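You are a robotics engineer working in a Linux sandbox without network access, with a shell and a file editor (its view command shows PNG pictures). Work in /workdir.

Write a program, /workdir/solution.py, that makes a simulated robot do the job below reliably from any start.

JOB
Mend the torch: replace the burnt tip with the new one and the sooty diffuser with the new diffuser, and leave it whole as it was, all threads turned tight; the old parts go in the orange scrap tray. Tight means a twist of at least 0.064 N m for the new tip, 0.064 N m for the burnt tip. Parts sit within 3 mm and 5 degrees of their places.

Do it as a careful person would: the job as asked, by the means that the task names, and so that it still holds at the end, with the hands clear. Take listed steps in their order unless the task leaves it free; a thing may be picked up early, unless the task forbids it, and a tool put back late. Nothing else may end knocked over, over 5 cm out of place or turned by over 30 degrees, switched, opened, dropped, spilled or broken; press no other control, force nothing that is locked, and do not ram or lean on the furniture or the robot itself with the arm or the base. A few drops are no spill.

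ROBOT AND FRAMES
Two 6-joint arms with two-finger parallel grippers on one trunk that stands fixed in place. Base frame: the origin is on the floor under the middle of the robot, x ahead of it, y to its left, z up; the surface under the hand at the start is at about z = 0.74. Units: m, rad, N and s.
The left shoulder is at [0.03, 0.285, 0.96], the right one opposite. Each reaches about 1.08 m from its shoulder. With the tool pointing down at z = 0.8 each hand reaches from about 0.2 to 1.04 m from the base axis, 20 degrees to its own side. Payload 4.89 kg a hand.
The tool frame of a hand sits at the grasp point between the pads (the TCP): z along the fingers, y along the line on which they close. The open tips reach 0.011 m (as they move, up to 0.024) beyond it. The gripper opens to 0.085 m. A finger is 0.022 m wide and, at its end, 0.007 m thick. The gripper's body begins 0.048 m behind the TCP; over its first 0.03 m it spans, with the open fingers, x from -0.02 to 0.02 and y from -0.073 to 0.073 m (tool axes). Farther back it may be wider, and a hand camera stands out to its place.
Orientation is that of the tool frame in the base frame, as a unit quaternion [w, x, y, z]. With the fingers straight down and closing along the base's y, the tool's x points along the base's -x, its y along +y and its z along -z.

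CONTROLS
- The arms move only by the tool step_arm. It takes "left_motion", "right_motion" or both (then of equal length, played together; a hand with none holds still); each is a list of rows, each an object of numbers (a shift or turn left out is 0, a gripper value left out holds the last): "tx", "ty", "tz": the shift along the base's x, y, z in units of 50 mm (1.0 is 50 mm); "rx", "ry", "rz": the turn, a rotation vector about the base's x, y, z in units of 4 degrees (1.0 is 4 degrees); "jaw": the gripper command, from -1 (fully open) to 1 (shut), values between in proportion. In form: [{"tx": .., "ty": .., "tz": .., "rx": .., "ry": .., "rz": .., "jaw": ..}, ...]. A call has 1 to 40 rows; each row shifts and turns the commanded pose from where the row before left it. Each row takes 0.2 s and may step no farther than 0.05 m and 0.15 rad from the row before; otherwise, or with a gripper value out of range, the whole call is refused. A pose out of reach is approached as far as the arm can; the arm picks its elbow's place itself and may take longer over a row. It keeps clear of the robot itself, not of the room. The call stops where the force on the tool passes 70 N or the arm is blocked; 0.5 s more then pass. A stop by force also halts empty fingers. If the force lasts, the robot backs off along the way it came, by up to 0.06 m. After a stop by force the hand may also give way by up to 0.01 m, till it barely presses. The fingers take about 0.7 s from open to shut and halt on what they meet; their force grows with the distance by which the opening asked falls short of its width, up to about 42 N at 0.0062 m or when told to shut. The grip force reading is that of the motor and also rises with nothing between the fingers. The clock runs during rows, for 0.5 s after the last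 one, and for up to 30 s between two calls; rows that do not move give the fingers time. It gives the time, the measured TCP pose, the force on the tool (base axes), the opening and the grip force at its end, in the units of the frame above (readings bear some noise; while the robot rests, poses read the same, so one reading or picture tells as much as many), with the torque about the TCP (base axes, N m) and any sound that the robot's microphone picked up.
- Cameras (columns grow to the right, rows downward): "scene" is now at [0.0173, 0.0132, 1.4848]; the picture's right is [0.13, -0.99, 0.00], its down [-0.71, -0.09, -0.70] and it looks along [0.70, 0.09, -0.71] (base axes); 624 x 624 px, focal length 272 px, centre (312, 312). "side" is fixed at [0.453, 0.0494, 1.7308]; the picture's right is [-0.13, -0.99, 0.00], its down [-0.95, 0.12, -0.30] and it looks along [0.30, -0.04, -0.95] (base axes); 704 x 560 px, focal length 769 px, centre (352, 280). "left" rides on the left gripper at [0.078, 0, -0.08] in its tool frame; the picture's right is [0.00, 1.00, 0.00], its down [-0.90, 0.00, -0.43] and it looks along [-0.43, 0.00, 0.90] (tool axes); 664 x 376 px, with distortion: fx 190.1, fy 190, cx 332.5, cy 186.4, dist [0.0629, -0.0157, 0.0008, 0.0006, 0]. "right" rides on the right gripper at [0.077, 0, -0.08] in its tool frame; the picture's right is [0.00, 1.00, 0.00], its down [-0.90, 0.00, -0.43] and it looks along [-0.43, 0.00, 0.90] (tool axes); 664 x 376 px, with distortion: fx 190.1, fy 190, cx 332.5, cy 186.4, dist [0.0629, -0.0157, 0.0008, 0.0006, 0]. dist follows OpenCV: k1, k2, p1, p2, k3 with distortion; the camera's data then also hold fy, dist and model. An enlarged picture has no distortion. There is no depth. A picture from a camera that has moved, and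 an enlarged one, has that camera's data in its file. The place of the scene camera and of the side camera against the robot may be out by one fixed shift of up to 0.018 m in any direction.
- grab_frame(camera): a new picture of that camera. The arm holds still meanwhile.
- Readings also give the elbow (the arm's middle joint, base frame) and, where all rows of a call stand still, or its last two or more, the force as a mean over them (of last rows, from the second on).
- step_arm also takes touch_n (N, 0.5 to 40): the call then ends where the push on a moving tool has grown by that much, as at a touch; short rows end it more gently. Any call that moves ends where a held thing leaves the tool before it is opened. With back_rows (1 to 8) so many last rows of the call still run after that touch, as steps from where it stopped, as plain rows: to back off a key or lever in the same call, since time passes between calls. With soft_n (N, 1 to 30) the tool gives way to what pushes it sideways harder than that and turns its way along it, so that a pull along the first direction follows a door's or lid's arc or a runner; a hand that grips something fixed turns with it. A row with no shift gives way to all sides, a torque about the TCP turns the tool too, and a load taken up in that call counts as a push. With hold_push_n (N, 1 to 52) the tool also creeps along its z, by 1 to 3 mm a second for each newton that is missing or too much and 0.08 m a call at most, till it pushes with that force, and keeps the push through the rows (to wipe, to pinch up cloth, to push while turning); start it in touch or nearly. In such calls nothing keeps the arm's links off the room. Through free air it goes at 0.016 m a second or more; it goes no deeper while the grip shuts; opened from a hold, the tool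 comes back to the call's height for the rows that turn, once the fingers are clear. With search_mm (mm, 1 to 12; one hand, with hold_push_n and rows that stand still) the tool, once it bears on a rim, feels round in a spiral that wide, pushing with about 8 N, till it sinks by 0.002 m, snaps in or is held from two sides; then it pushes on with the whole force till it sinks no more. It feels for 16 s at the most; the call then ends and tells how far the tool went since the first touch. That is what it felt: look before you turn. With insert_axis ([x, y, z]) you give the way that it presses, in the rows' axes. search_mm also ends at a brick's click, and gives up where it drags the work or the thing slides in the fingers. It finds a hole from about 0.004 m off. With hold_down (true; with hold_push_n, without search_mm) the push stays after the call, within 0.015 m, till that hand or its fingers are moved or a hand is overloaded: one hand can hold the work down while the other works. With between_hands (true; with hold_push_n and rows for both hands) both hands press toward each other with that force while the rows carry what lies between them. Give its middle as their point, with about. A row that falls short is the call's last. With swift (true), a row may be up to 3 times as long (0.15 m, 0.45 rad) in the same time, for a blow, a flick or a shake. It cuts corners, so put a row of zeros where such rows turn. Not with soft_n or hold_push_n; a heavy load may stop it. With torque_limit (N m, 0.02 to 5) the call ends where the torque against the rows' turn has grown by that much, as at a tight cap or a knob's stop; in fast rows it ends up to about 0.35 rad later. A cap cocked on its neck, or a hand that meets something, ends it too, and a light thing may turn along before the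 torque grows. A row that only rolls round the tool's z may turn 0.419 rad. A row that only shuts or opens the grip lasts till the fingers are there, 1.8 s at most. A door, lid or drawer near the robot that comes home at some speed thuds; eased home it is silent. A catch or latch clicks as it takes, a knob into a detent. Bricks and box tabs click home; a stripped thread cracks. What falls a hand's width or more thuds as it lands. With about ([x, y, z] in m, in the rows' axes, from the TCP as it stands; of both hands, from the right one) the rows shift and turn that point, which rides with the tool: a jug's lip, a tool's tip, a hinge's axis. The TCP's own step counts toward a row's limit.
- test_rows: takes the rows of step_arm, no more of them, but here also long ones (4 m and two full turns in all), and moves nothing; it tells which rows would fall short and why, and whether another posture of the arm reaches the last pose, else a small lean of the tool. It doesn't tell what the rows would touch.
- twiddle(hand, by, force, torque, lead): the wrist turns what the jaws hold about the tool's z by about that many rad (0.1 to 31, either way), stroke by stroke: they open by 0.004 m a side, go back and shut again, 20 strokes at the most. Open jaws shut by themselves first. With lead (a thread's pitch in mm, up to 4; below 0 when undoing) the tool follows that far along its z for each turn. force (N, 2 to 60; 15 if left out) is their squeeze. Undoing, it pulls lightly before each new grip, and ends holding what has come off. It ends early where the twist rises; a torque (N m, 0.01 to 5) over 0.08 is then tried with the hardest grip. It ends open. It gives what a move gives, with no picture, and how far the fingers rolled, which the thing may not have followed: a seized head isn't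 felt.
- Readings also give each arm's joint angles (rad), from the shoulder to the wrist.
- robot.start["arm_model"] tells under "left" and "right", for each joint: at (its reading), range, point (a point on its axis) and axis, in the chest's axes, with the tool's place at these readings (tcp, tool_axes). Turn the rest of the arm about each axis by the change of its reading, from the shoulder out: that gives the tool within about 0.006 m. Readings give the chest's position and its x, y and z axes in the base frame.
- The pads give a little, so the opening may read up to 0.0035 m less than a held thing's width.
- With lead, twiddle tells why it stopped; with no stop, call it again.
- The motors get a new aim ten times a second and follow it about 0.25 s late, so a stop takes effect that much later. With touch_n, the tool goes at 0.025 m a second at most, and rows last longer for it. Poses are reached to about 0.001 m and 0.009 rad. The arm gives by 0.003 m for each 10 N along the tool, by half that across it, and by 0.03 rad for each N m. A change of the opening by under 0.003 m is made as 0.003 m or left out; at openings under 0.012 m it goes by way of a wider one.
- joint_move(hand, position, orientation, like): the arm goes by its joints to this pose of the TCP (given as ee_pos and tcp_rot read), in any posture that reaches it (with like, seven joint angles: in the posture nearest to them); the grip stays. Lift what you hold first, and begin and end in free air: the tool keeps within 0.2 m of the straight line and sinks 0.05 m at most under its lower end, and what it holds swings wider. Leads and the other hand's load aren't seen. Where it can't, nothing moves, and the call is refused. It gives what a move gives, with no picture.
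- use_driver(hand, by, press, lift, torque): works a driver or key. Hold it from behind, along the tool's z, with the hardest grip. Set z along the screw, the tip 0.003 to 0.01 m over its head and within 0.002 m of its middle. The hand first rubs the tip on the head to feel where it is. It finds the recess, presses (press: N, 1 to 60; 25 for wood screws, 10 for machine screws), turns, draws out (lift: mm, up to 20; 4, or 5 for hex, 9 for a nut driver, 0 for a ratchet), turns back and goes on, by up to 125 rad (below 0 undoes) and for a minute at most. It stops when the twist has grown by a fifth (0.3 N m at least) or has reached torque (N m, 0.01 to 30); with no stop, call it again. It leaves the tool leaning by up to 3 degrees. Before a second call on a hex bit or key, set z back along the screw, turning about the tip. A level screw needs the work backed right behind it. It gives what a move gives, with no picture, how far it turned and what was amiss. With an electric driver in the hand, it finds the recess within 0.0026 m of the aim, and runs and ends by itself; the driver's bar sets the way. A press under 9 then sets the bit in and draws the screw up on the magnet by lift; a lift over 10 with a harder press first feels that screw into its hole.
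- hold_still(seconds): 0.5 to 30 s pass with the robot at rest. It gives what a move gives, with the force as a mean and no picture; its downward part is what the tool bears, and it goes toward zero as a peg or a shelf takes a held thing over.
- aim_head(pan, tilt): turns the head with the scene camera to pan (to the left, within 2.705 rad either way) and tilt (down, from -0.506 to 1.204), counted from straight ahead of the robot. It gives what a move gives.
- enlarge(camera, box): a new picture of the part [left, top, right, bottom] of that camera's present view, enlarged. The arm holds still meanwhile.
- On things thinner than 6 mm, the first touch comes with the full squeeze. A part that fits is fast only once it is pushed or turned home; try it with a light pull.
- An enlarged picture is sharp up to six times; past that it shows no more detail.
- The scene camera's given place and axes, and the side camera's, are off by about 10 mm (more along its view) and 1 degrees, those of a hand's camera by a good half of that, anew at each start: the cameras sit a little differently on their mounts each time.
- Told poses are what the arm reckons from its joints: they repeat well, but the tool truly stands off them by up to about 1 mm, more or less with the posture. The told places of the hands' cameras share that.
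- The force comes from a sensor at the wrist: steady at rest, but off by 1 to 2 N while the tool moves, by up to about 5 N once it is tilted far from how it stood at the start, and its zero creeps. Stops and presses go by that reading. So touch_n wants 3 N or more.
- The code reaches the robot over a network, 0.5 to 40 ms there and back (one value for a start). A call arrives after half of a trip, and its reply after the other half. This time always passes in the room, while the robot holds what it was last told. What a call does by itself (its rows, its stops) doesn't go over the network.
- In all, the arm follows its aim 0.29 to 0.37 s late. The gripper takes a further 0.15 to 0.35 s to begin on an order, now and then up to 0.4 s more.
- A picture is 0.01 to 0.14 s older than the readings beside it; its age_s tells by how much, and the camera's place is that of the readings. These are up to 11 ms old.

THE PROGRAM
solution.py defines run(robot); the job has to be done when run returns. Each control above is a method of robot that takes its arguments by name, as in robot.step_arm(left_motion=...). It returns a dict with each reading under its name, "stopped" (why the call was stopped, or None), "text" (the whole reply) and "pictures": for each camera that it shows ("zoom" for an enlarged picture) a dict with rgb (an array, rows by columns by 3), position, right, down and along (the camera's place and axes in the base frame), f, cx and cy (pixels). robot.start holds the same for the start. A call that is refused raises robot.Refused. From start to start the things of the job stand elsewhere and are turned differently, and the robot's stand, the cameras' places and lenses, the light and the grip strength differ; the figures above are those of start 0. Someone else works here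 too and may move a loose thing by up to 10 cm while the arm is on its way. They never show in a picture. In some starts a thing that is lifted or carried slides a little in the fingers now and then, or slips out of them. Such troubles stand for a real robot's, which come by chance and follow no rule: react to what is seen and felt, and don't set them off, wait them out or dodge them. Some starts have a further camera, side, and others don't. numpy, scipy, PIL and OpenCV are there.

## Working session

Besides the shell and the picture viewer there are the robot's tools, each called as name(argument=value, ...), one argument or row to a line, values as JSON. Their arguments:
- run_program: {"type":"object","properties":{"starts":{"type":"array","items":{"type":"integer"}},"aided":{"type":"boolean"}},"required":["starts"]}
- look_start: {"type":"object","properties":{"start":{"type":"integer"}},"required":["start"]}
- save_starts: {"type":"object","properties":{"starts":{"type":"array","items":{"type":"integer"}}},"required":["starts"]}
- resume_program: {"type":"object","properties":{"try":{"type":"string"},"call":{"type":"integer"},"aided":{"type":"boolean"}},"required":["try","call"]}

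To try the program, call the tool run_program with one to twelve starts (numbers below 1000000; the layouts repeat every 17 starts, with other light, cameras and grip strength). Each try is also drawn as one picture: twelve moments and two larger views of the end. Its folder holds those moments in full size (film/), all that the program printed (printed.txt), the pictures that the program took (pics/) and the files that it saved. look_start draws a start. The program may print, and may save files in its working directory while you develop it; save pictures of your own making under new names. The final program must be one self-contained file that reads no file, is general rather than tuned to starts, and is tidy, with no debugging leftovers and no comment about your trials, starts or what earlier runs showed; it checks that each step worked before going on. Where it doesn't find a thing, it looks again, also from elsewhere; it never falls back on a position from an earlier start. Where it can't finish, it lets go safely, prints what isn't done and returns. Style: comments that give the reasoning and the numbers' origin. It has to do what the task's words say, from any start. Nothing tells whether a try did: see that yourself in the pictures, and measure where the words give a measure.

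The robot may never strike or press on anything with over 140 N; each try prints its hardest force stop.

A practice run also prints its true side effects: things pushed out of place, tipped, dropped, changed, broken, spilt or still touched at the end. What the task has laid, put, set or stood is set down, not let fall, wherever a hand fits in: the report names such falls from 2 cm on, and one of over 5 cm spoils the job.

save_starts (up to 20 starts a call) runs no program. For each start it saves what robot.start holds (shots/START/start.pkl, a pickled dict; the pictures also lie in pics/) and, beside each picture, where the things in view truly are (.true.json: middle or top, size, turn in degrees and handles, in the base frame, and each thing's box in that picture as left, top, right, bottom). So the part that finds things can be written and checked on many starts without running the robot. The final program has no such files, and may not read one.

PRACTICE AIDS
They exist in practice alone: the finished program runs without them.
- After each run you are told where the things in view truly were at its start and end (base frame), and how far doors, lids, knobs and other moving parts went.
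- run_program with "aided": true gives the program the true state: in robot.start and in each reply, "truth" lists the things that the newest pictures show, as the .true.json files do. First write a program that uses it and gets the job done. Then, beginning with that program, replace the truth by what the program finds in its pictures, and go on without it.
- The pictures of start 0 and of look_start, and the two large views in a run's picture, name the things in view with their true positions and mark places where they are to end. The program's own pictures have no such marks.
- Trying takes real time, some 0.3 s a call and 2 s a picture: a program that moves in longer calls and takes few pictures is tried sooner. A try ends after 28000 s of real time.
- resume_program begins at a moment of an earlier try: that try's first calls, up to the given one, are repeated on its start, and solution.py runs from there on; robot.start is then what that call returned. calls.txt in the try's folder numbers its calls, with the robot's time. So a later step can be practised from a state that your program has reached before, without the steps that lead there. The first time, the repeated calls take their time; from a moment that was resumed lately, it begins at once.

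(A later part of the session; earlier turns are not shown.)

```bash
cd /workdir/dev; cat src/5_job.py
```

```text
# ----------------------------------------------------------------------------- job

PITCH = 1.25 * MM           # the tip's thread is M8
TIGHT = 0.064               # N m, from the task
TWIST_NOISE = 0.01          # N m; the wrist's sensor reads in such steps
PUSH_FIT = 26.0             # N; push fits take 24 N at most
OVER_RIM = 36 * MM          # the tray is 30 mm high


class Job:
    """The steps of the repair.  Each may be begun again after a setback."""

    def __init__(self, robot):
        self.robot = robot
        self.bench = Bench()
        self.places = self.bench.places
        self.lost_at = {}           # part: where it was last known to be
        self.fallen = set()         # parts that slipped out and were not set down since
        self.failed_grasps = []
        self.arms = [Arm(robot, side) for side in ("left", "right")]
        self.arm = self.arms[1]

    # Getting about.

    def travel(self, goal):
        corners = self.bench.route(self.arm, goal)
        if not corners:
            raise Setback("there is no clear way for the arm")
        self.arm.move(*corners)

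    def hover(self, point, height, roll=0.0):
        """Bring the hand that high over the table, as near the point as it reaches."""
        self.travel(self.arm.within_reach(self.arm.upright(at_height(point, self.bench.table_z + height), roll)))
        if not self.arm.held:
            self.arm.set_fingers(OPEN)

    def overview(self, point, roll=0.0):
        self.hover(point, 0.22, roll)
        return self.arm.look(at_height(point, self.bench.table_z), 1)

    def park(self, arm):
        """Beside the trunk, where the arm hides nothing from the head."""
        goal = Pose((0.3, np.sign(arm.base[1]) * 0.62, 1.1), tool_axes(0))
        arm.move(*(self.places and self.bench.route(arm, goal) or [goal]))

    # Finding the fixed things.

    def survey(self):
        """Find the torch and what stands round it: from the head, then with the hand."""
        bench = self.bench
        for arm in self.arms:
            self.park(arm)
        head, torch, leaflet = self.look_round()

        def note_places(torch, view):
            # The head's camera is off by much the same for everything near the torch.
            off = torch @ BRACKET_MIDDLE - find_bracket(head, bench.table_z)
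            self.places.update({TORCH: torch, PLATE: torch, LEAFLET: refine_leaflet(view, leaflet.shifted(off))})
            self.places.update({part: seated(torch, part) for part in (NOZZLE, BURNT_TIP, SOOTY_DIFFUSER)})
            return off

        note_places(torch, head)
        # The hand on the nozzle's side of the bracket does the work.
        self.arm = min(self.arms, key=lambda arm: length(arm.base - torch @ (-0.1, 0, 0)))
        short_of_torch = torch.p - 0.06 * level(self.arm.ahead(torch.p))
        self.hover(short_of_torch, 0.27)
        view = self.arm.look(torch.p, 1)
        torch = find_torch([head, view], bench.table_z)
        if not torch:
            raise Setback("the hand's camera does not show the torch")
        note_places(torch, view)

        axis = at_height(self.gauge_nozzle(), bench.table_z)
        view = self.overview(short_of_torch)
        plate = max((Fit([view], PLATE, Pose(axis, turn(yaw * DEG * UP) @ torch.R), 0, (0, 0, 10 * DEG), reach=0)
                     for yaw in (-20, -10, 0, 10, 20)), key=Fit.merit)
        shown("plate", plate)  # DEV
        off = note_places(plate.pose, view)
        for shape in (TRAY, BLOCK):
            near, far = (find_oblong(v, shape, bench.table_z) for v in (view, head))
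            if near or far:
                self.places[shape] = near or far.shifted(off)
        if TRAY not in self.places:
            self.find_tray()
        log("SURVEY", {s.name: (p.p, round(bearing(p.R[:, 0]) / DEG)) for s, p in self.places.items()})  # DEV

    def look_round(self):
        """Turn the head till it sees the torch and the leaflet."""
        for pan, tilt in itertools.product((0, 0.5, -0.5), (0.8, 0.65)):
            self.robot.aim_head(pan=pan, tilt=tilt)
            height, width = self.robot.start["pictures"]["scene"]["rgb"].shape[:2]
            middle = [width // 6, height // 6, 5 * width // 6, 5 * height // 6]
            head = View(self.robot.enlarge(camera="scene", box=middle)["pictures"]["zoom"], Camera())
            torch, leaflet = find_torch([head], self.bench.table_z), find_leaflet(head, self.bench.table_z)
            if torch and leaflet:
                return head, torch, leaflet
        raise Setback("the torch is not in sight")

    def gauge_nozzle(self):
        """Find the torch's axis and height, and with them how the hand's camera sits.

        The camera may be 7 mm off its told place.  That error turns with the wrist and
        the nozzle does not, so pictures from all round tell the two apart.  The height
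        comes from a touch on the nozzle's rim.
        """
        arm, nozzle = self.arm, self.places[NOZZLE]
        top = NOZZLE.seat + NOZZLE.length
        self.hover(nozzle.p, top + 45 * MM)
        nozzle = Fit([arm.look(nozzle.p, 2)], NOZZLE, nozzle, (20 * MM, 20 * MM, 0), reach=35 * MM).pose
        self.places[NOZZLE] = nozzle
        views = []
        for roll in (-120 * DEG, 120 * DEG, 0):
            self.hover(nozzle.p, top + 33 * MM, roll)
            views.append(arm.look(nozzle.p + 8 * MM * UP, 3.5))
        for side in (-1, 1):        # pictures off the middle show how the camera is turned
            self.hover(nozzle.p + 70 * MM * level(arm.ahead(nozzle.p) + side * 120 * DEG), top + (55 + 20 * side) * MM)
            views.append(arm.look(nozzle.p + 8 * MM * UP, 3.5))
        fit = Fit(views, NOZZLE, nozzle, (20 * MM, 20 * MM, 5 * MM), reach=20 * MM, calibrate=True)
        shown("cal", fit)  # DEV
        if not fit.is_good():
            raise Setback("the nozzle does not look as it should")

        self.places[NOZZLE] = fit.pose
        self.travel(arm.upright(fit.pose @ -NOZZLE.foot + (FINGERTIP + 14 * MM) * UP))
        arm.set_fingers(14 * MM)                            # both fingertips over the rim
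        if not arm.feel(-24 * MM * UP, step=1.2 * MM):
            raise Setback("the fingers did not meet the nozzle")
        self.bench.table_z = arm.pose.p[2] - FINGERTIP - top
        arm.move(arm.aim.shifted(15 * MM * UP))
        guess = Pose(at_height(fit.pose.p, self.bench.table_z + top - NOZZLE.length / 2))
        fit = Fit(views, NOZZLE, guess, (20 * MM, 20 * MM, 0), reach=5 * MM, calibrate=True)
        shown("cal2", fit); log("table", self.bench.table_z, "mount", arm.camera.mount[:3] * 1e3, arm.camera.mount[3:] / DEG)  # DEV
        arm.camera.calibrated, self.places[NOZZLE] = True, fit.pose
        return fit.pose.p

    # Finding the loose things.

    def stations(self, first):
        """Points to look down on, and the roll for it: that one, then ever farther round
        the torch, facing it so as to see behind it."""
        torch = self.places[TORCH].p
        ahead = self.arm.ahead(torch)
        yield first, 0.0
        for distance, angles in ((0.15, (-90, 90, 180)), (0.38, (-80, -130, 180, 130, 80))):
            for angle in angles:
                yield torch + distance * level(ahead + angle * DEG), wrap(angle * DEG + np.pi)

    def views_round(self, first):
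        for point, roll in self.stations(first):
            goal = self.arm.within_reach(self.arm.upright(at_height(point, self.bench.table_z + 0.22), roll))
            if self.bench.route(self.arm, goal):
                yield self.overview(point, roll)

    def find_tray(self):
        """Look where the tray is now.  What stands in it has gone with it."""
        before = self.places.get(TRAY)
        for view in self.views_round((before or self.places[TORCH]).p):
            tray = find_oblong(view, TRAY, self.bench.table_z)
            if tray:
                if before:
                    tray = tray if tray.R[:, 0] @ before.R[:, 0] > 0 else Pose(tray.p, turn(np.pi * UP) @ tray.R)
                    for part in (BURNT_TIP, SOOTY_DIFFUSER):
                        if part in self.places and self.bench.in_tray(self.places[part].p):
                            self.places[part] = tray @ before.inverse() @ self.places[part]
                log("TRAY", tray.p, round(bearing(tray.R[:, 0]) / DEG))  # DEV
                self.places[TRAY] = tray
                return tray
        raise Setback("the tray is not in sight")

    def find(self, part):
        """Look where the part is now: first where it was last, then all round."""
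        last = self.places.pop(part, None)
        hint = last or self.lost_at.get(part)
        log("FIND", part.name, hint and hint.p)  # DEV
        pose = None
        if hint and self.bench.on_torch(hint):
            pose = self.find_on_torch(part)
        elif last:
            pose = self.locate(part, last.p)
        if not pose:
            self.lost_at[part] = hint
            pose = self.search(part, (hint or self.places[TORCH]).p)
        self.places[part] = pose
        return pose

    def find_on_torch(self, part):
        """The part's pose if it is on the torch's axis, home or not; else None."""
        home = seated(self.places[TORCH], part)
        for rolls in ((75, 0), (-100, -30)):
            views = []
            for roll in rolls:
                self.hover(home.p, 0.21, roll * DEG)
                views.append(self.arm.look(home.p + 8 * MM * UP, zoom_for(part)))
            fit = fit_sliding(views, part, home, range(-2, int((part.entry - part.seat) / MM) + 2))
            shown("ontorch", fit, guess=(home.p, home.R))  # DEV
            if fit.is_good():
                return fit.pose
        return None

    def search(self, part, first):
        """Look all round and go to see each patch of the part's colour, twice at most."""
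        refuted = []
        for view in self.views_round(first):
            self.bench.hide_others(view, part)
            log("sightings", self.bench.sightings(view, part))  # DEV
            for point in self.bench.sightings(view, part)[:4]:
                if sum(length(point - other) < 15 * MM for other in refuted) < 2:
                    try:
                        pose = self.locate(part, point)
                        if pose:
                            return pose
                    except Setback:     # the robot keeps the arm away from its other one
                        self.recover()
                    refuted.append(point)
        raise Setback("the %s is nowhere in sight" % part.name)

    def locate(self, part, point):
        """The part's pose from two close pictures, or None if it is not at that point."""
        floors, views, fit = self.bench.floors(point), [], None
        for viewpoint in self.bench.viewpoints(self.arm, part, point):
            if not self.bench.route(self.arm, viewpoint):
                return None
            self.travel(viewpoint)
            self.arm.set_fingers(OPEN)
            views.append(self.arm.look(point, zoom_for(part)))
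            self.bench.hide_others(views[-1], part)
            fit = fit_resting(views, part, point, floors)
            shown("locate%d" % len(views), fit, point=point, floors=floors)  # DEV
            if fit.merit() < 1.0:       # nothing like it: spare the second picture
                return None
        if not fit or not fit.is_good() or fit.is_twin():
            return None
        # The floor's height is known better than two pictures give it.
        gap = min(((fit.pose @ part.skin)[:, 2].min() - floor for floor in floors), key=abs)
        return fit.pose.shifted(-gap * UP) if gap < 4 * MM else fit.pose

    # Taking and putting.

    def plan_grasp(self, part):
        """The best grasp that has room and has not failed before: its pose, the part's
        width between the pads, the opening for it, and the way there."""
        arm, bench, pose = self.arm, self.bench, self.places[part]
        heights = (pose @ part.skin)[:, 2]
        rise = max(np.ptp(heights) + 12 * MM, OVER_RIM)
        but = [part, PLATE] if heights.min() > bench.table_z + PLATE_TOP - 2 * MM else [part]
        untried = [(grasp, across) for grasp, across in grasps(arm, part, pose)
                   if all(length(grasp.p - failed.p) > 2 * MM or length(turn_between(grasp.R, failed.R)) > 20 * DEG
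                          for failed in self.failed_grasps)]
        for margin, (grasp, across), spare in itertools.product((2.5 * MM, 0.5 * MM), untried, (20 * MM, 7 * MM)):
            opening = min(across + spare, OPEN)
            corners = bench.approach(arm, grasp, opening, rise, but, margin)
            if corners and not bench.is_hidden(pose.p, (corners[-1] @ arm.eye).p, part):
                return grasp, across, opening, corners
        raise Setback("the hand cannot get at the " + part.name)

    def pick_up(self, part):
        """Take the part from where it has just been found."""
        arm, pose = self.arm, self.places[part]
        if self.bench.on_torch(pose):
            self.take_off(part)
            return
        grasp, across, opening, corners = self.plan_grasp(part)
        rise = corners[-1].p - grasp.p
        log("GRASP", part.name, grasp.p, np.array(arm.angles(grasp)) / DEG, across, opening, (grasp.inverse() @ pose.p) * 1e3)  # DEV
        arm.set_fingers(opening)
        arm.move(*corners)
        arm.settle(corners[-1])
        # It may have been moved, or have rolled on, while the arm was on its way.
        view = arm.look(pose.p, zoom_for(part))
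        self.bench.hide_others(view, part)
        fit = Fit([view], part, pose, MM, reach=0)
        shown("hover", fit)  # DEV
        if fit.score < 0.3 or length(fit.pose.p - pose.p) > 2.5 * MM:
            raise Setback("the %s has moved" % part.name)
        self.failed_grasps.append(grasp)                    # unless it holds
        if arm.feel(-rise, step=4 * MM):
            if arm.pose.p[2] > grasp.p[2] + 3 * MM:
                raise Setback("the fingers met something beside the " + part.name)
            arm.move(arm.aim.shifted(MM * UP))              # that was the table
        arm.take(part, pose, across)
        del self.places[part]
        self.failed_grasps.clear()
        arm.move(arm.aim.shifted(rise), step=15 * MM)

    def grip_on_torch(self, part):
        """Bring the open fingers down round a part on the torch."""
        arm, torch = self.arm, self.places[TORCH]
        pose = Pose(at_height(torch.p, self.places[part].p[2]))
        grasp = arm.upright(pose @ part.foot + (part.bare + FINGERTIP) * UP)
        rise = part.length - part.bare + 14 * MM
        self.travel(grasp.shifted(rise * UP))
        arm.set_fingers(2 * part.radius + 14 * MM)
        if arm.feel(-rise * UP, step=5 * MM, force=6):
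            raise Setback("the fingers met something beside the " + part.name)
        arm.settle(grasp)
        return pose

    def take_off(self, part):
        arm = self.arm
        pose = self.grip_on_torch(part)
        if part in (BURNT_TIP, NEW_TIP):
            start = arm.pose
            if "come off" not in arm.twiddle(-PITCH):
                raise Setback("the %s does not come off its thread" % part.name)
            pose = pose.shifted(arm.pose.p - start.p)
        arm.take(part, pose, 2 * part.radius)
        del self.places[part]
        # Only the nozzle is a push fit; the others should not hold at all.
        way = part.entry + 12 * MM - (pose @ part.foot - self.places[TORCH].p)[2]
        if arm.feel(way * UP, step=3 * MM, force=3 * TOUCH + PUSH_FIT * (part is NOZZLE)):
            self.places[part] = arm.let_go()
            raise Setback("the %s sticks" % part.name)

    def put_down(self, spots):
        """Lower the held part on to the first of the spots that has room, and leave it there."""
        arm, part = self.arm, self.arm.held
        for rest in resting_poses(arm, spots):
            corners = self.bench.approach(arm, rest, arm.width + 12 * MM, OVER_RIM)
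            if corners:
                break
        else:
            raise Setback("there is no room to put the %s down" % part.name)
        log("PUT", part.name, rest.p, np.array(arm.angles(rest)) / DEG)  # DEV
        arm.move(*corners)
        if arm.feel(-20 * MM * UP, step=4 * MM):
            # Either it has slid that far, or a new look will show something in the way.
            arm.in_hand = arm.in_hand.shifted((rest.p - arm.pose.p) @ arm.pose.R)
            raise Setback("the %s touched down too early" % part.name)
        if not arm.feel(-(2 * OVER_RIM - 20 * MM) * UP, step=1.2 * MM):
            raise Setback("the %s did not touch down" % part.name)
        arm.move(arm.aim.shifted(0.5 * MM * UP))            # a part under a push would spring away
        self.places[part] = arm.let_go()
        self.fallen.discard(part)
        arm.move(arm.within_reach(arm.aim.shifted(max(part.length + 5 * MM, OVER_RIM) * UP)), step=15 * MM)

    def set_aside(self):
        """Put the held part on a bare patch of the table, between the torch and the robot."""
        torch = self.places[TORCH].p
        middle = torch - 0.19 * level(self.arm.ahead(torch))
        view = self.overview(middle)
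        grid = np.array([(x, y, 0) for x in np.linspace(-1, 1, 21) for y in np.linspace(-1, 1, 21)])
        grid = grid[np.argsort(length(grid))][:np.sum(length(grid) <= 1)]
        bare = cv2.blur(view.table() * view.usable, (3, 3))
        self.put_down([spot for spot in middle + 0.25 * grid
                       if view.sample(bare, view.project(spot + 60 * MM * grid)).min() > 0.4][:30])

    def look_at_grip(self):
        """The held part's pose in the tool's frame, or None if it cannot be made out.  It
        may have slid, and the fingers have a millimetre of play."""
        arm, part = self.arm, self.arm.held
        expected = arm.pose @ Pose(arm.in_hand.p, turn([0, np.pi + standing_tilt(arm), 0]))
        fit = fit_sliding([arm.look(expected.p, zoom_for(part, 0.13))], part, expected, range(-16, 5))
        shown("inhand", fit, guess=(expected.p, expected.R)); seen = arm.pose.inverse() @ fit.pose; log("INHAND", part.name, "exp", arm.in_hand.p * 1e3, arm.in_hand.axis, "seen", seen.p * 1e3, seen.axis, "foot diff", (seen @ part.foot - arm.in_hand @ part.foot) * 1e3)  # DEV
        return arm.pose.inverse() @ fit.pose if fit.is_good() else None

    def bring_over_torch(self, part):
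        """Fetch the part, regripping it on the table till it sits along the tool's axis."""
        arm, doubted = self.arm, False
        over = self.places[TORCH] @ ((part.entry + 25 * MM) * UP)

        def is_straight(in_hand):
            return in_hand.axis[2] < -np.cos(2.5 * DEG) and abs(in_hand.p[0]) < 1.5 * MM

        for _ in range(5):
            if not arm.held:
                self.pick_up(part)
            if is_straight(arm.in_hand):
                self.travel(arm.within_reach(arm.upright(over + (arm.in_hand @ part.foot)[2] * UP)))
                seen = self.look_at_grip()
                if seen and is_straight(seen):
                    arm.in_hand = seen
                    return
                if doubted:     # a fresh grip looks no better, so leave it to the touch
                    return
                doubted = True
            self.set_aside()
            self.find(part)
        raise Setback("the %s does not sit straight in the fingers" % part.name)

    def raised(self):
        """How far the held part is above its seat."""
        return (self.arm.pose @ self.arm.in_hand).p[2] - seated(self.places[TORCH], self.arm.held).p[2]

    def insert(self, part, bears_at, snags_at):
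        """Lower the part on to the torch till it bears that far above its seat.  At
        `snags_at` is the lowest ledge on which it can hang instead."""
        arm = self.arm
        self.bring_over_torch(part)
        mouth = self.places[TORCH] @ ((part.entry + 3 * MM) * UP)
        arm.move(arm.aim.shifted(mouth - arm.pose @ arm.in_hand @ part.foot))
        arm.settle(arm.pose.shifted(mouth - arm.pose @ arm.in_hand @ part.foot))
        log("AIM", (arm.pose @ arm.in_hand @ part.foot - mouth) * 1e3)  # DEV
        arm.feel(-(self.raised() + 3 * MM) * UP, step=1.2 * MM)
        log("INSERT", part.name, "raised", self.raised() * 1e3, (arm.pose @ arm.in_hand @ part.foot - mouth)[:2] * 1e3)  # DEV
        for _ in range(2):
            if self.raised() > bears_at + (snags_at - bears_at) / 4:
                arm.feel_round()
                log("SEARCHED", part.name, "raised", self.raised() * 1e3, (arm.pose @ arm.in_hand @ part.foot - mouth)[:2] * 1e3)  # DEV
        if self.raised() > (bears_at + snags_at) / 2:
            raise Setback("the %s does not go on" % part.name)

    def is_home(self, part):
        """The task allows 3 mm and 5 degrees; the pictures are good to a third of that."""
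        pose = self.find(part)
        log("HOME?", part.name, (pose.p - seated(self.places[TORCH], part).p) * 1e3, pose.axis)  # DEV
        return (length(pose.p - seated(self.places[TORCH], part).p) < 2 * MM
                and pose.axis[2] > np.cos(3.3 * DEG))

    def is_in_tray(self, part):
        self.find_tray()
        return self.bench.in_tray(self.find(part).p)

    def withdraw(self, part):
        """Leave a part on the torch and see that it is home."""
        if self.arm.held:
            self.places[part] = self.arm.let_go()
        self.arm.move(self.arm.aim.shifted((part.length - part.bare + 12 * MM) * UP), step=15 * MM)
        if not self.is_home(part):
            raise Setback("the %s is not home" % part.name)

    def tighten(self):
        """Turn the tip on to its seat with the hardest grip; gives the twist that it bears.

        The twist builds up over the thread's last 30 degrees and twiddle stops somewhere
        on that slope, so 48 degrees more are sure to reach the seat.  There the pads slip
        at 0.1 to 0.2 N m, which spares the thread, as a torque wrench would.
        """
        arm = self.arm

        def twist_after(angle):
            arm.follow([Pose(arm.aim.p, turn(-angle * UP) @ arm.aim.R)] * 2)
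            return arm.twist

        zero = np.mean([twist_after(0) for _ in range(3)])
        arm.set_fingers(0)
        twists = [twist_after(4 * DEG) - zero for _ in range(12)]
        log("PROOF", zero, np.round(twists, 2), arm.heard)  # DEV
        arm.set_fingers(arm.width + 10 * MM)
        return np.mean(twists[-5:])

    # The steps.

    def find_spares(self):
        """Make sure of the new parts before anything is taken apart."""
        self.find(NEW_TIP)
        self.find(NEW_DIFFUSER)

    def remove(self, part):
        """Take a part off the torch, unless it has already come off and fallen beside it."""
        if self.arm.held:
            return
        pose = self.find_on_torch(part)
        if pose:
            self.places[part] = pose
        if part in self.places and self.bench.on_torch(self.places[part]):
            self.take_off(part)

    def remove_nozzle(self):
        self.remove(NOZZLE)
        if self.arm.held:
            self.set_aside()
        else:
            self.find(NOZZLE)

    def discard(self, part):
        if not self.arm.held:
            # A part that fell into the tray lies there anyhow: try once to set it down properly.
            if self.is_in_tray(part):
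                if part not in self.fallen:
                    return
                self.fallen.remove(part)
            self.pick_up(part)
        spots = self.find_tray() @ lattice((20, -20, 0, 35, -35), (0, 12, -12), [TRAY_FLOOR / MM])
        self.put_down([spot for spot in spots if self.bench.room(np.array([[*spot, 22 * MM]])) > 0])
        if not self.is_in_tray(part):
            raise Setback("the %s is not in the tray" % part.name)

    def fit_diffuser(self):
        if self.arm.held or not self.is_home(NEW_DIFFUSER):
            self.insert(NEW_DIFFUSER, bears_at=0, snags_at=12 * MM)     # the post has a step
            self.withdraw(NEW_DIFFUSER)

    def fit_tip(self):
        arm = self.arm
        if arm.held or not self.is_home(NEW_TIP):
            self.insert(NEW_TIP, bears_at=4.5 * MM, snags_at=9 * MM)    # half the stub is plain
            arm.held, self.places[NEW_TIP] = None, seated(self.places[TORCH], NEW_TIP)
        else:
            self.grip_on_torch(NEW_TIP)
        twist = self.tighten() if arm.twiddle(PITCH, torque=1.5 * TIGHT) else 0.0
        self.withdraw(NEW_TIP)
        if twist < TIGHT + TWIST_NOISE:
            raise Setback("the new tip bore a twist of only %.3f N m" % twist)
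        print("The new tip bore a twist of %.2f N m." % twist)

    def fit_nozzle(self):
        arm = self.arm
        if arm.held or not self.is_home(NOZZLE):
            self.insert(NOZZLE, bears_at=12 * MM, snags_at=37 * MM)     # on the diffuser's rim
        else:
            arm.take(NOZZLE, self.grip_on_torch(NOZZLE), 2 * NOZZLE.radius)
        if not arm.feel(-25 * MM * UP, step=1.5 * MM, force=PUSH_FIT):
            raise Setback("the nozzle met no seat")
        log("PRESSED", self.raised() * 1e3, self.arm.heard)  # DEV
        self.withdraw(NOZZLE)

    def recover(self):
        """Get the hand up into free air, whatever it was doing."""
        arm = self.arm
        if not arm.held:
            arm.set_fingers(arm.width + 10 * MM)
        rise = self.bench.table_z + 0.22 - arm.aim.p[2]
        if rise > 0 and arm.feel(arm.within_reach(arm.aim.shifted(rise * UP)).p - arm.aim.p, 5 * MM, PUSH_FIT):
            raise Setback("the hand is caught")

    def attempt(self, step):
        """Do a step, up to eight times over.  Gives None, or the last setback."""
        setback = None
        for _ in range(8):
            try:
                if setback:
                    self.recover()
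                step()
                return None
            except (Setback, self.robot.Refused, ValueError, cv2.error) as error:   # or an odd picture
                log("SETBACK", error, "" if isinstance(error, Setback) else __import__("traceback").format_exc())  # DEV
                print("Setback: %s." % error)
                setback = error
                if isinstance(error, Slipped):
                    self.lost_at[error.part] = Pose(error.point)
                    self.fallen.add(error.part)
        return setback

    def free_hand(self):
        """Put down what a failed step has left in the hand: aside, or else right below."""
        self.recover()
        if self.arm.held:
            try:
                self.set_aside()
            finally:
                if self.arm.held and self.arm.feel(-0.25 * UP):
                    self.arm.let_go()


def run(robot):
    job = Job(robot)
    # What each step is for, the step, and whether the later ones depend on it.
    steps = [("find the torch", job.survey, True),
             ("find the new parts", job.find_spares, True),
             ("pull the nozzle off", job.remove_nozzle, True),
             ("unscrew the burnt tip", lambda: job.remove(BURNT_TIP), True),
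             ("put the burnt tip in the tray", lambda: job.discard(BURNT_TIP), False),
             ("lift the sooty diffuser off", lambda: job.remove(SOOTY_DIFFUSER), True),
             ("put the sooty diffuser in the tray", lambda: job.discard(SOOTY_DIFFUSER), False),
             ("slip the new diffuser on", job.fit_diffuser, True),
             ("screw the new tip in", job.fit_tip, True),
             ("press the nozzle on", job.fit_nozzle, True)]
    undone, is_stuck = [], False
    for purpose, step, is_needed in steps:
        if is_stuck:
            undone.append(purpose)
            continue
        log("STEP", purpose)  # DEV
        setback = job.attempt(step)
        if setback:
            undone.append("%s (%s)" % (purpose, setback))
            is_stuck = job.attempt(job.free_hand) or is_needed
    if job.attempt(lambda: job.park(job.arm)):
        undone.append("take the hand away")
    print("Not done: %s." % "; ".join(undone) if undone else "The torch is mended and the old parts are in the tray.")
```

```bash
cd /workdir/dev; cp -r src src_bak_ctx6; cat t12.py; cat lib.py; cat x4.py; cat src/0_dev.py src/9_dev.py; cat lg; cat stats.py
```

```text
exec(open('lib.py').read())
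def pic(run,call):
    d='/workdir/runs/%s/'%run; n=[int(l.split()[0]) for l in open(d+'calls.txt') if 'enlarge' in l].index(call)
    return sorted(glob.glob(d+'pics/*zoom.png'),key=lambda f:int(os.path.basename(f).split('_')[0]))[n]
CASES=[('016_start116',134,(.735,.039,.755)),('016_start116',150,(.735,.039,.755)),('016_start116',158,(.735,.039,.755)),('016_start126',189,(.666,.161,.755)),('016_start126',191,(.666,.161,.755)),('016_start126',193,(.666,.161,.755)),('016_start128',151,(.647,.259,.753)),('016_start128',153,(.647,.259,.753)),('016_start124',146,(.81,-.101,.751)),('016_start124',172,(.81,-.106,.751))]
if __name__=='__main__':
  ims=[]
  for run,call,p in CASES:
    v=load(pic(run,call)); p=np.array(p); c=v.project(p); h=int(.04*v.scale(p))
    def crop(im): return cv2.resize(cv2.getRectSubPix(np.ascontiguousarray(im),(2*h,2*h),tuple(c)),(200,200),interpolation=cv2.INTER_NEAREST)
    m=v.silhouette([Pose(p)@x for x in SOOTY_DIFFUSER.pieces])>0
    print(run,call,*[np.percentile(x[m],(20,50,80)).round(2) for x in (v.red,v.warm,v.light)],'| around',*[np.percentile(x[around(np.uint8(m),h//4)],(10,50)).round(2) for x in (v.red,v.warm,v.light)],v.camera.table_colour)
    g=lambda x:cv2.cvtColor(np.uint8(np.clip(x,0,1)*255),cv2.COLOR_GRAY2BGR)
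    ims.append(np.vstack([crop(np.uint8(255*(v.picture['rgb'][:,:,::-1]/255)**.6)),crop(g(v.sooty())),crop(g(v.red))]))
  cv2.imwrite('/tmp/b.png',np.hstack(ims))
import pickle,sys,time,json,glob,re,os
exec(''.join(open('/workdir/dev/src/'+f).read() for f in ('1_shapes.py','0_dev.py','2_vision.py','3_arm.py','4_bench.py')))
np.set_printoptions(precision=4,suppress=True,linewidth=200)
def log(*a): print(*a)
def load(path,cam=None):
    d=json.load(open(path[:-4]+'.json')); d=dict(d); d['rgb']=cv2.imread(path)[:,:,::-1]
    if cam is None:
        cam=Camera(); m=re.findall(r'mount \[(.*?)\] \[(.*?)\]',open(os.path.dirname(path)+'/../log.txt').read())
        if m: cam.mount=np.r_[np.array(m[0][0].split(),float)*1e-3,np.array(m[0][1].split(),float)*DEG]
        try: View(d,cam)
        except Setback: cam.table_colour=load(sorted(glob.glob(os.path.dirname(path)+'/*zoom.png'))[1]).camera.table_colour
    return View(d,cam)
PARTS={p.name:p for p in (NOZZLE,BURNT_TIP,NEW_TIP,SOOTY_DIFFUSER,NEW_DIFFUSER)}
def views13(e):
    vs=[]
    for path,(p,yaw,tilt,w) in e['pics']:
        v=load(path); v.ignore([Pose(p,tool_axes(yaw,tilt))@x for x in finger_pieces(w)],1); vs.append(v)
    return vs
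def pmap(f,xs):
    import multiprocessing as mp
    cv2.setNumThreads(0)
    with mp.get_context('fork').Pool(os.cpu_count()) as P: return P.map(f,xs,1)
# experiment: forced slips at random moments of the carrying
_follow=Arm.follow; _take=Arm.take; _X={"left":None,"n":{}, "rng":None}
def take(self,part,*a):
    _take(self,part,*a)
    if _X["rng"] is None: _X["rng"]=np.random.default_rng(int(self.robot.start["pictures"]["scene"]["rgb"].sum()))
    g=_X["rng"]; n=_X["n"].get(part,0)
    _X["left"]=g.uniform(0.01,0.40) if g.random()<(0.9,0.3,0)[min(n,2)] else None
def follow(self,poses,**o):
    if self.held and _X["left"] is not None:
        d=np.cumsum([length(b.p-a.p) for a,b in zip([self.aim]+poses,poses)])
        if d[-1]>_X["left"] and np.argmax(d>_X["left"])<34:
            k=int(np.argmax(d>_X["left"])); _X["left"]=None; _X["n"][self.held]=_X["n"].get(self.held,0)+1
            poses=(poses+poses[-1:]*3)[:k+3]; rows=self.rows(poses); rows[max(k-1,0)]["jaw"]=float(1-2*(self.width+0.010)/OPEN)
            log("XX DROP",self.held.name,poses[k].p)
            self.robot.step_arm(**{self.side+"_motion":rows},**o)
            r=self.robot.step_arm(**{self.side+"_motion":[{"jaw":1}]}); self.aim=poses[-1]; self.read(r)
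            raise Setback("XX caught again")
        _X["left"]-=d[-1]
    return _follow(self,poses,**o)
Arm.follow=follow; Arm.take=take
import builtins as _b, pickle as _pk, time as _time  # DEV
_LOG = {"t": 0, "truth": {}, "n": 0, "calls": 0, "fits": []}  # DEV
def log(*a):  # DEV
    np.set_printoptions(precision=4, suppress=True, linewidth=200)  # DEV
    with open("log.txt", "a") as f: _b.print("[%6.1f #%d]" % (_LOG["t"], _LOG["calls"]), *a, file=f)  # DEV
def trace(arm, reply):  # DEV
    _LOG["t"] = reply.get("time", _LOG["t"])  # DEV
    t = reply.get("truth")  # DEV
    if isinstance(t, dict): t = t.get("things", t)  # DEV
    for x in t or []:  # DEV
        if "centre" in x: _LOG["truth"][x["name"]] = x  # DEV
    if arm is None: return  # DEV
    extra = [l for l in reply.get("text", "").split("\n") if l and not l.startswith(("left_", "right_", "time", "chest", "head", "right joints allow", "left joints allow"))]  # DEV
    extra = " | ".join(extra).replace("the force on the tool changed by as much as was asked; the commanded pose now lies on the row's line, as far along as the tool got", "TOUCH")  # DEV
    a = getattr(arm, "aim", arm.pose)  # DEV
    log("   .", arm.side[0], arm.pose.p, "yaw %.0f tilt %.1f" % ((bearing(arm.pose.R[:, 1]) - np.pi / 2) / DEG, np.arctan2(-arm.pose.R[2, 0], -arm.pose.R[2, 2]) / DEG), "err", ((arm.pose.p - a.p) * 1e3).round(1), "%.1f" % (length(turn_between(a.R, arm.pose.R)) / DEG), "w %.1f" % (arm.width * 1e3), "F", arm.force.round(1), "Tz", arm.twist, "q7 %.2f" % reply[arm.side + "_joint angles"][6], extra[:300])  # DEV
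def overlay(view, shape, pose, like=False):  # DEV
    im = np.ascontiguousarray(view.picture["rgb"][:, :, ::-1])  # DEV
    if like: im = cv2.cvtColor(np.uint8(view.likeness(shape) * 255), cv2.COLOR_GRAY2BGR)  # DEV
    im[view.usable == 0] = im[view.usable == 0] // 2 + np.uint8([40, 0, 40])  # DEV
    for s in outline(view, shape, pose)[1]:  # DEV
        x, y = np.int32(s.round())  # DEV
        if 0 <= x < im.shape[1] and 0 <= y < im.shape[0]: im[y, x] = (0, 255, 0)  # DEV
    return im  # DEV
def shown(tag, fit, **k):  # DEV
    _LOG["n"] += 1  # DEV
    t = _LOG["truth"].get({"nozzle": "torch nozzle", "tray": "orange scrap tray"}.get(fit.shape.name, fit.shape.name))  # DEV
    log("FIT", _LOG["n"], tag, fit.shape.name, fit.pose.p, "axis", fit.pose.axis.round(3), "score %.2f sharp %.2f" % (fit.score, fit.sharp), "moved", (fit.values[:3] * 1e3).round(1), (fit.values[3:6] / DEG).round(1), *(["vs truth", ((fit.pose.p - t["centre"]) * 1e3).round(1)] if t else []))  # DEV
    cv2.imwrite("fit%02d_%s.jpg" % (_LOG["n"], tag), np.hstack([overlay(v, fit.shape, fit.pose) for v in fit.views]), [1, 92])  # DEV
    _pk.dump(dict(k, tag=tag, part=fit.shape.name, truth=t, p=fit.pose.p, axis=fit.pose.axis, score=fit.score, sharp=fit.sharp, cam=vars(fit.camera), views=[(dict(v.picture, rgb=cv2.imencode(".png", v.picture["rgb"])[1]), cv2.imencode(".png", v.usable)[1]) for v in fit.views]), open("fit%02d_%s.pkl" % (_LOG["n"], tag), "wb"))  # DEV
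    return fit  # DEV
_run = run  # DEV
class _Count:  # DEV
    def __init__(s, r): s._r = r; s.start = r.start; s.Refused = r.Refused  # DEV
    def __getattr__(s, n):  # DEV
        def f(**k):  # DEV
            _LOG["calls"] += 1  # DEV
            return getattr(s._r, n)(**k)  # DEV
        return f  # DEV
def run(robot):  # DEV
    t0 = _time.process_time()  # DEV
    _run(_Count(robot))  # DEV
    print("sim %.0f s, cpu %.0f s, calls %d" % (_LOG["t"], _time.process_time() - t0, _LOG["calls"]))  # DEV
#!/bin/bash
# lg run from to : log lines for calls
awk -F'[#\\]]' -v a=$2 -v b=$3 '$2>=a && $2<=b' /workdir/runs/$1/log.txt | grep -v '] locate' | sed -E 's/([0-9]\.[0-9]{4})[0-9]+/\1/g; s/ +/ /g; s/\[ /[/g; s/; the commanded pose is now the measured one//' | cut -c1-${4:-210}
import sys,re,glob,collections,numpy as np
D=collections.defaultdict(list)
for pat in sys.argv[1:]:
  for f in glob.glob(f'/workdir/runs/{pat}*/log.txt'):
    for l in open(f):
        m=re.search(r'FIT (\d+) (\w+) ([a-z ]+) \[.*score (-?[\d.]+) sharp ([\d.]+)',l)
        if m: D[m[2],m[3]].append((float(m[4]),float(m[5]),f.split('/')[-2].replace('_start',':')+'/'+m[1]))
for k,v in sorted(D.items()):
    a=np.array([x[:2] for x in v]); v.sort(key=lambda x:x[0]+2*x[1])
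    print(*k,len(v),'med %.2f %.2f'%tuple(np.median(a,0)),'worst',' '.join('%.2f,%.2f@%s'%x for x in v[:4]))
```

```bash
cd /workdir/dev; python3 t12.py; python3 stats.py 013 014 016 | grep -i sooty; nproc; cat t9.py
```

```text
016_start116 134 [0.53 0.67 0.82] [1.   1.25 1.53] [-0.98 -0.47 -0.25] | around [0.84 0.9 ] [1.59 1.77] [-0.61 -0.29] [-0.2029 -0.4503  4.4086]
016_start116 150 [0.49 0.62 0.77] [0.94 1.15 1.39] [-1.43 -0.37 -0.23] | around [0.8  0.85] [1.47 1.6 ] [-0.61 -0.25] [-0.2094 -0.4601  4.387 ]
016_start116 158 [0.56 0.77 0.9 ] [1.09 1.46 1.79] [-1.32 -0.64 -0.19] | around [0.81 0.91] [1.55 1.81] [-0.87 -0.13] [-0.2138 -0.4698  4.4199]
016_start126 189 [0.43 0.77 0.9 ] [0.9  1.48 1.86] [-1.1  -0.92 -0.16] | around [0.89 0.93] [1.86 2.02] [-0.45 -0.13] [-0.2133 -0.485   4.2453]
016_start126 191 [0.4  0.79 0.91] [0.82 1.49 1.91] [-1.25 -0.98 -0.28] | around [0.84 0.9 ] [1.65 1.86] [-0.73 -0.23] [-0.2068 -0.4592  4.4724]
016_start126 193 [0.55 0.67 0.81] [1.04 1.25 1.54] [-0.89 -0.47 -0.27] | around [0.86 0.89] [1.69 1.79] [-0.4  -0.23] [-0.2174 -0.465   4.4971]
016_start128 151 [0.43 0.58 0.76] [0.83 1.07 1.43] [-0.45 -0.26 -0.13] | around [0.74 0.84] [1.31 1.6 ] [-0.54 -0.18] [-0.193  -0.4417  4.4881]
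016_start128 153 [0.4  0.58 0.74] [0.79 1.07 1.34] [-0.46 -0.19 -0.  ] | around [0.73 0.8 ] [1.31 1.46] [-0.74 -0.28] [-0.1984 -0.4527  4.3771]
016_start124 146 [0.19 0.29 0.36] [0.3  0.48 0.68] [-1.38 -0.98 -0.19] | around [-0.    0.02] [-0.    0.04] [-0.4   0.03] [-0.1539 -0.3905  4.4813]
016_start124 172 [0.21 0.32 0.38] [0.34 0.52 0.73] [-1.36 -0.94 -0.19] | around [-0.01  0.01] [-0.01  0.02] [-0.43 -0.  ] [-0.1688 -0.4166  4.4726]
hover sooty diffuser 12 med 0.60 0.82 worst 0.39,0.69@016:120/46 0.48,0.84@014:118/38 0.51,0.83@016:126/32 0.47,0.85@016:135/36
locate sooty diffuser 51 med 0.43 0.22 worst 0.21,0.14@013:107/41 0.29,0.11@013:107/19 0.30,0.13@013:107/43 -0.01,0.29@013:107/11
locate1 sooty diffuser 324 med 0.35 0.26 worst 0.00,0.10@016:128/98 0.02,0.10@016:128/82 0.03,0.12@016:128/54 0.03,0.13@016:128/68
locate2 sooty diffuser 88 med 0.40 0.39 worst 0.17,0.19@016:121/76 0.29,0.17@016:128/88 0.27,0.22@016:121/79 0.06,0.33@016:135/33
ontorch sooty diffuser 42 med 0.46 0.69 worst 0.09,0.70@013:110/9 0.15,0.67@013:111/9 0.13,0.69@013:103/9 0.16,0.69@013:113/9
2
# cross fits: is a part taken for another?
exec(open('/workdir/dev/lib.py').read())
import collections
def log(*a): pass
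def one(e):
    vs=views13(e); fl=e['tz']+(0.004 if e['p'][1]>0.06 else 0); r=[]
    for part in PARTS.values():
        f=fit_resting(vs,part,e['p'],[fl]); r.append((e['part'],part.name,f.score,f.sharp,e['id'],length(f.pose.p-e['p'])))
    return r
E=[e for e in pickle.load(open('set13.pkl','rb')) if e['tag']=='locate' and e['sharp']>0.6 and not (e['id'][:3]=='103' and int(e['id'][4:])>20)]
D=collections.defaultdict(list)
for r in pmap(one,E):
    for a,b,*x in r: D[a,b].append(x)
for k,v in sorted(D.items()):
    v.sort(key=lambda x:(x[0]+2*x[1])*(1 if k[0]==k[1] else -1)); print(k,' '.join('%.2f,%.2f@%s(%.0f)'%(a,b,c,d*1e3) for a,b,c,d in v[:3]))
```

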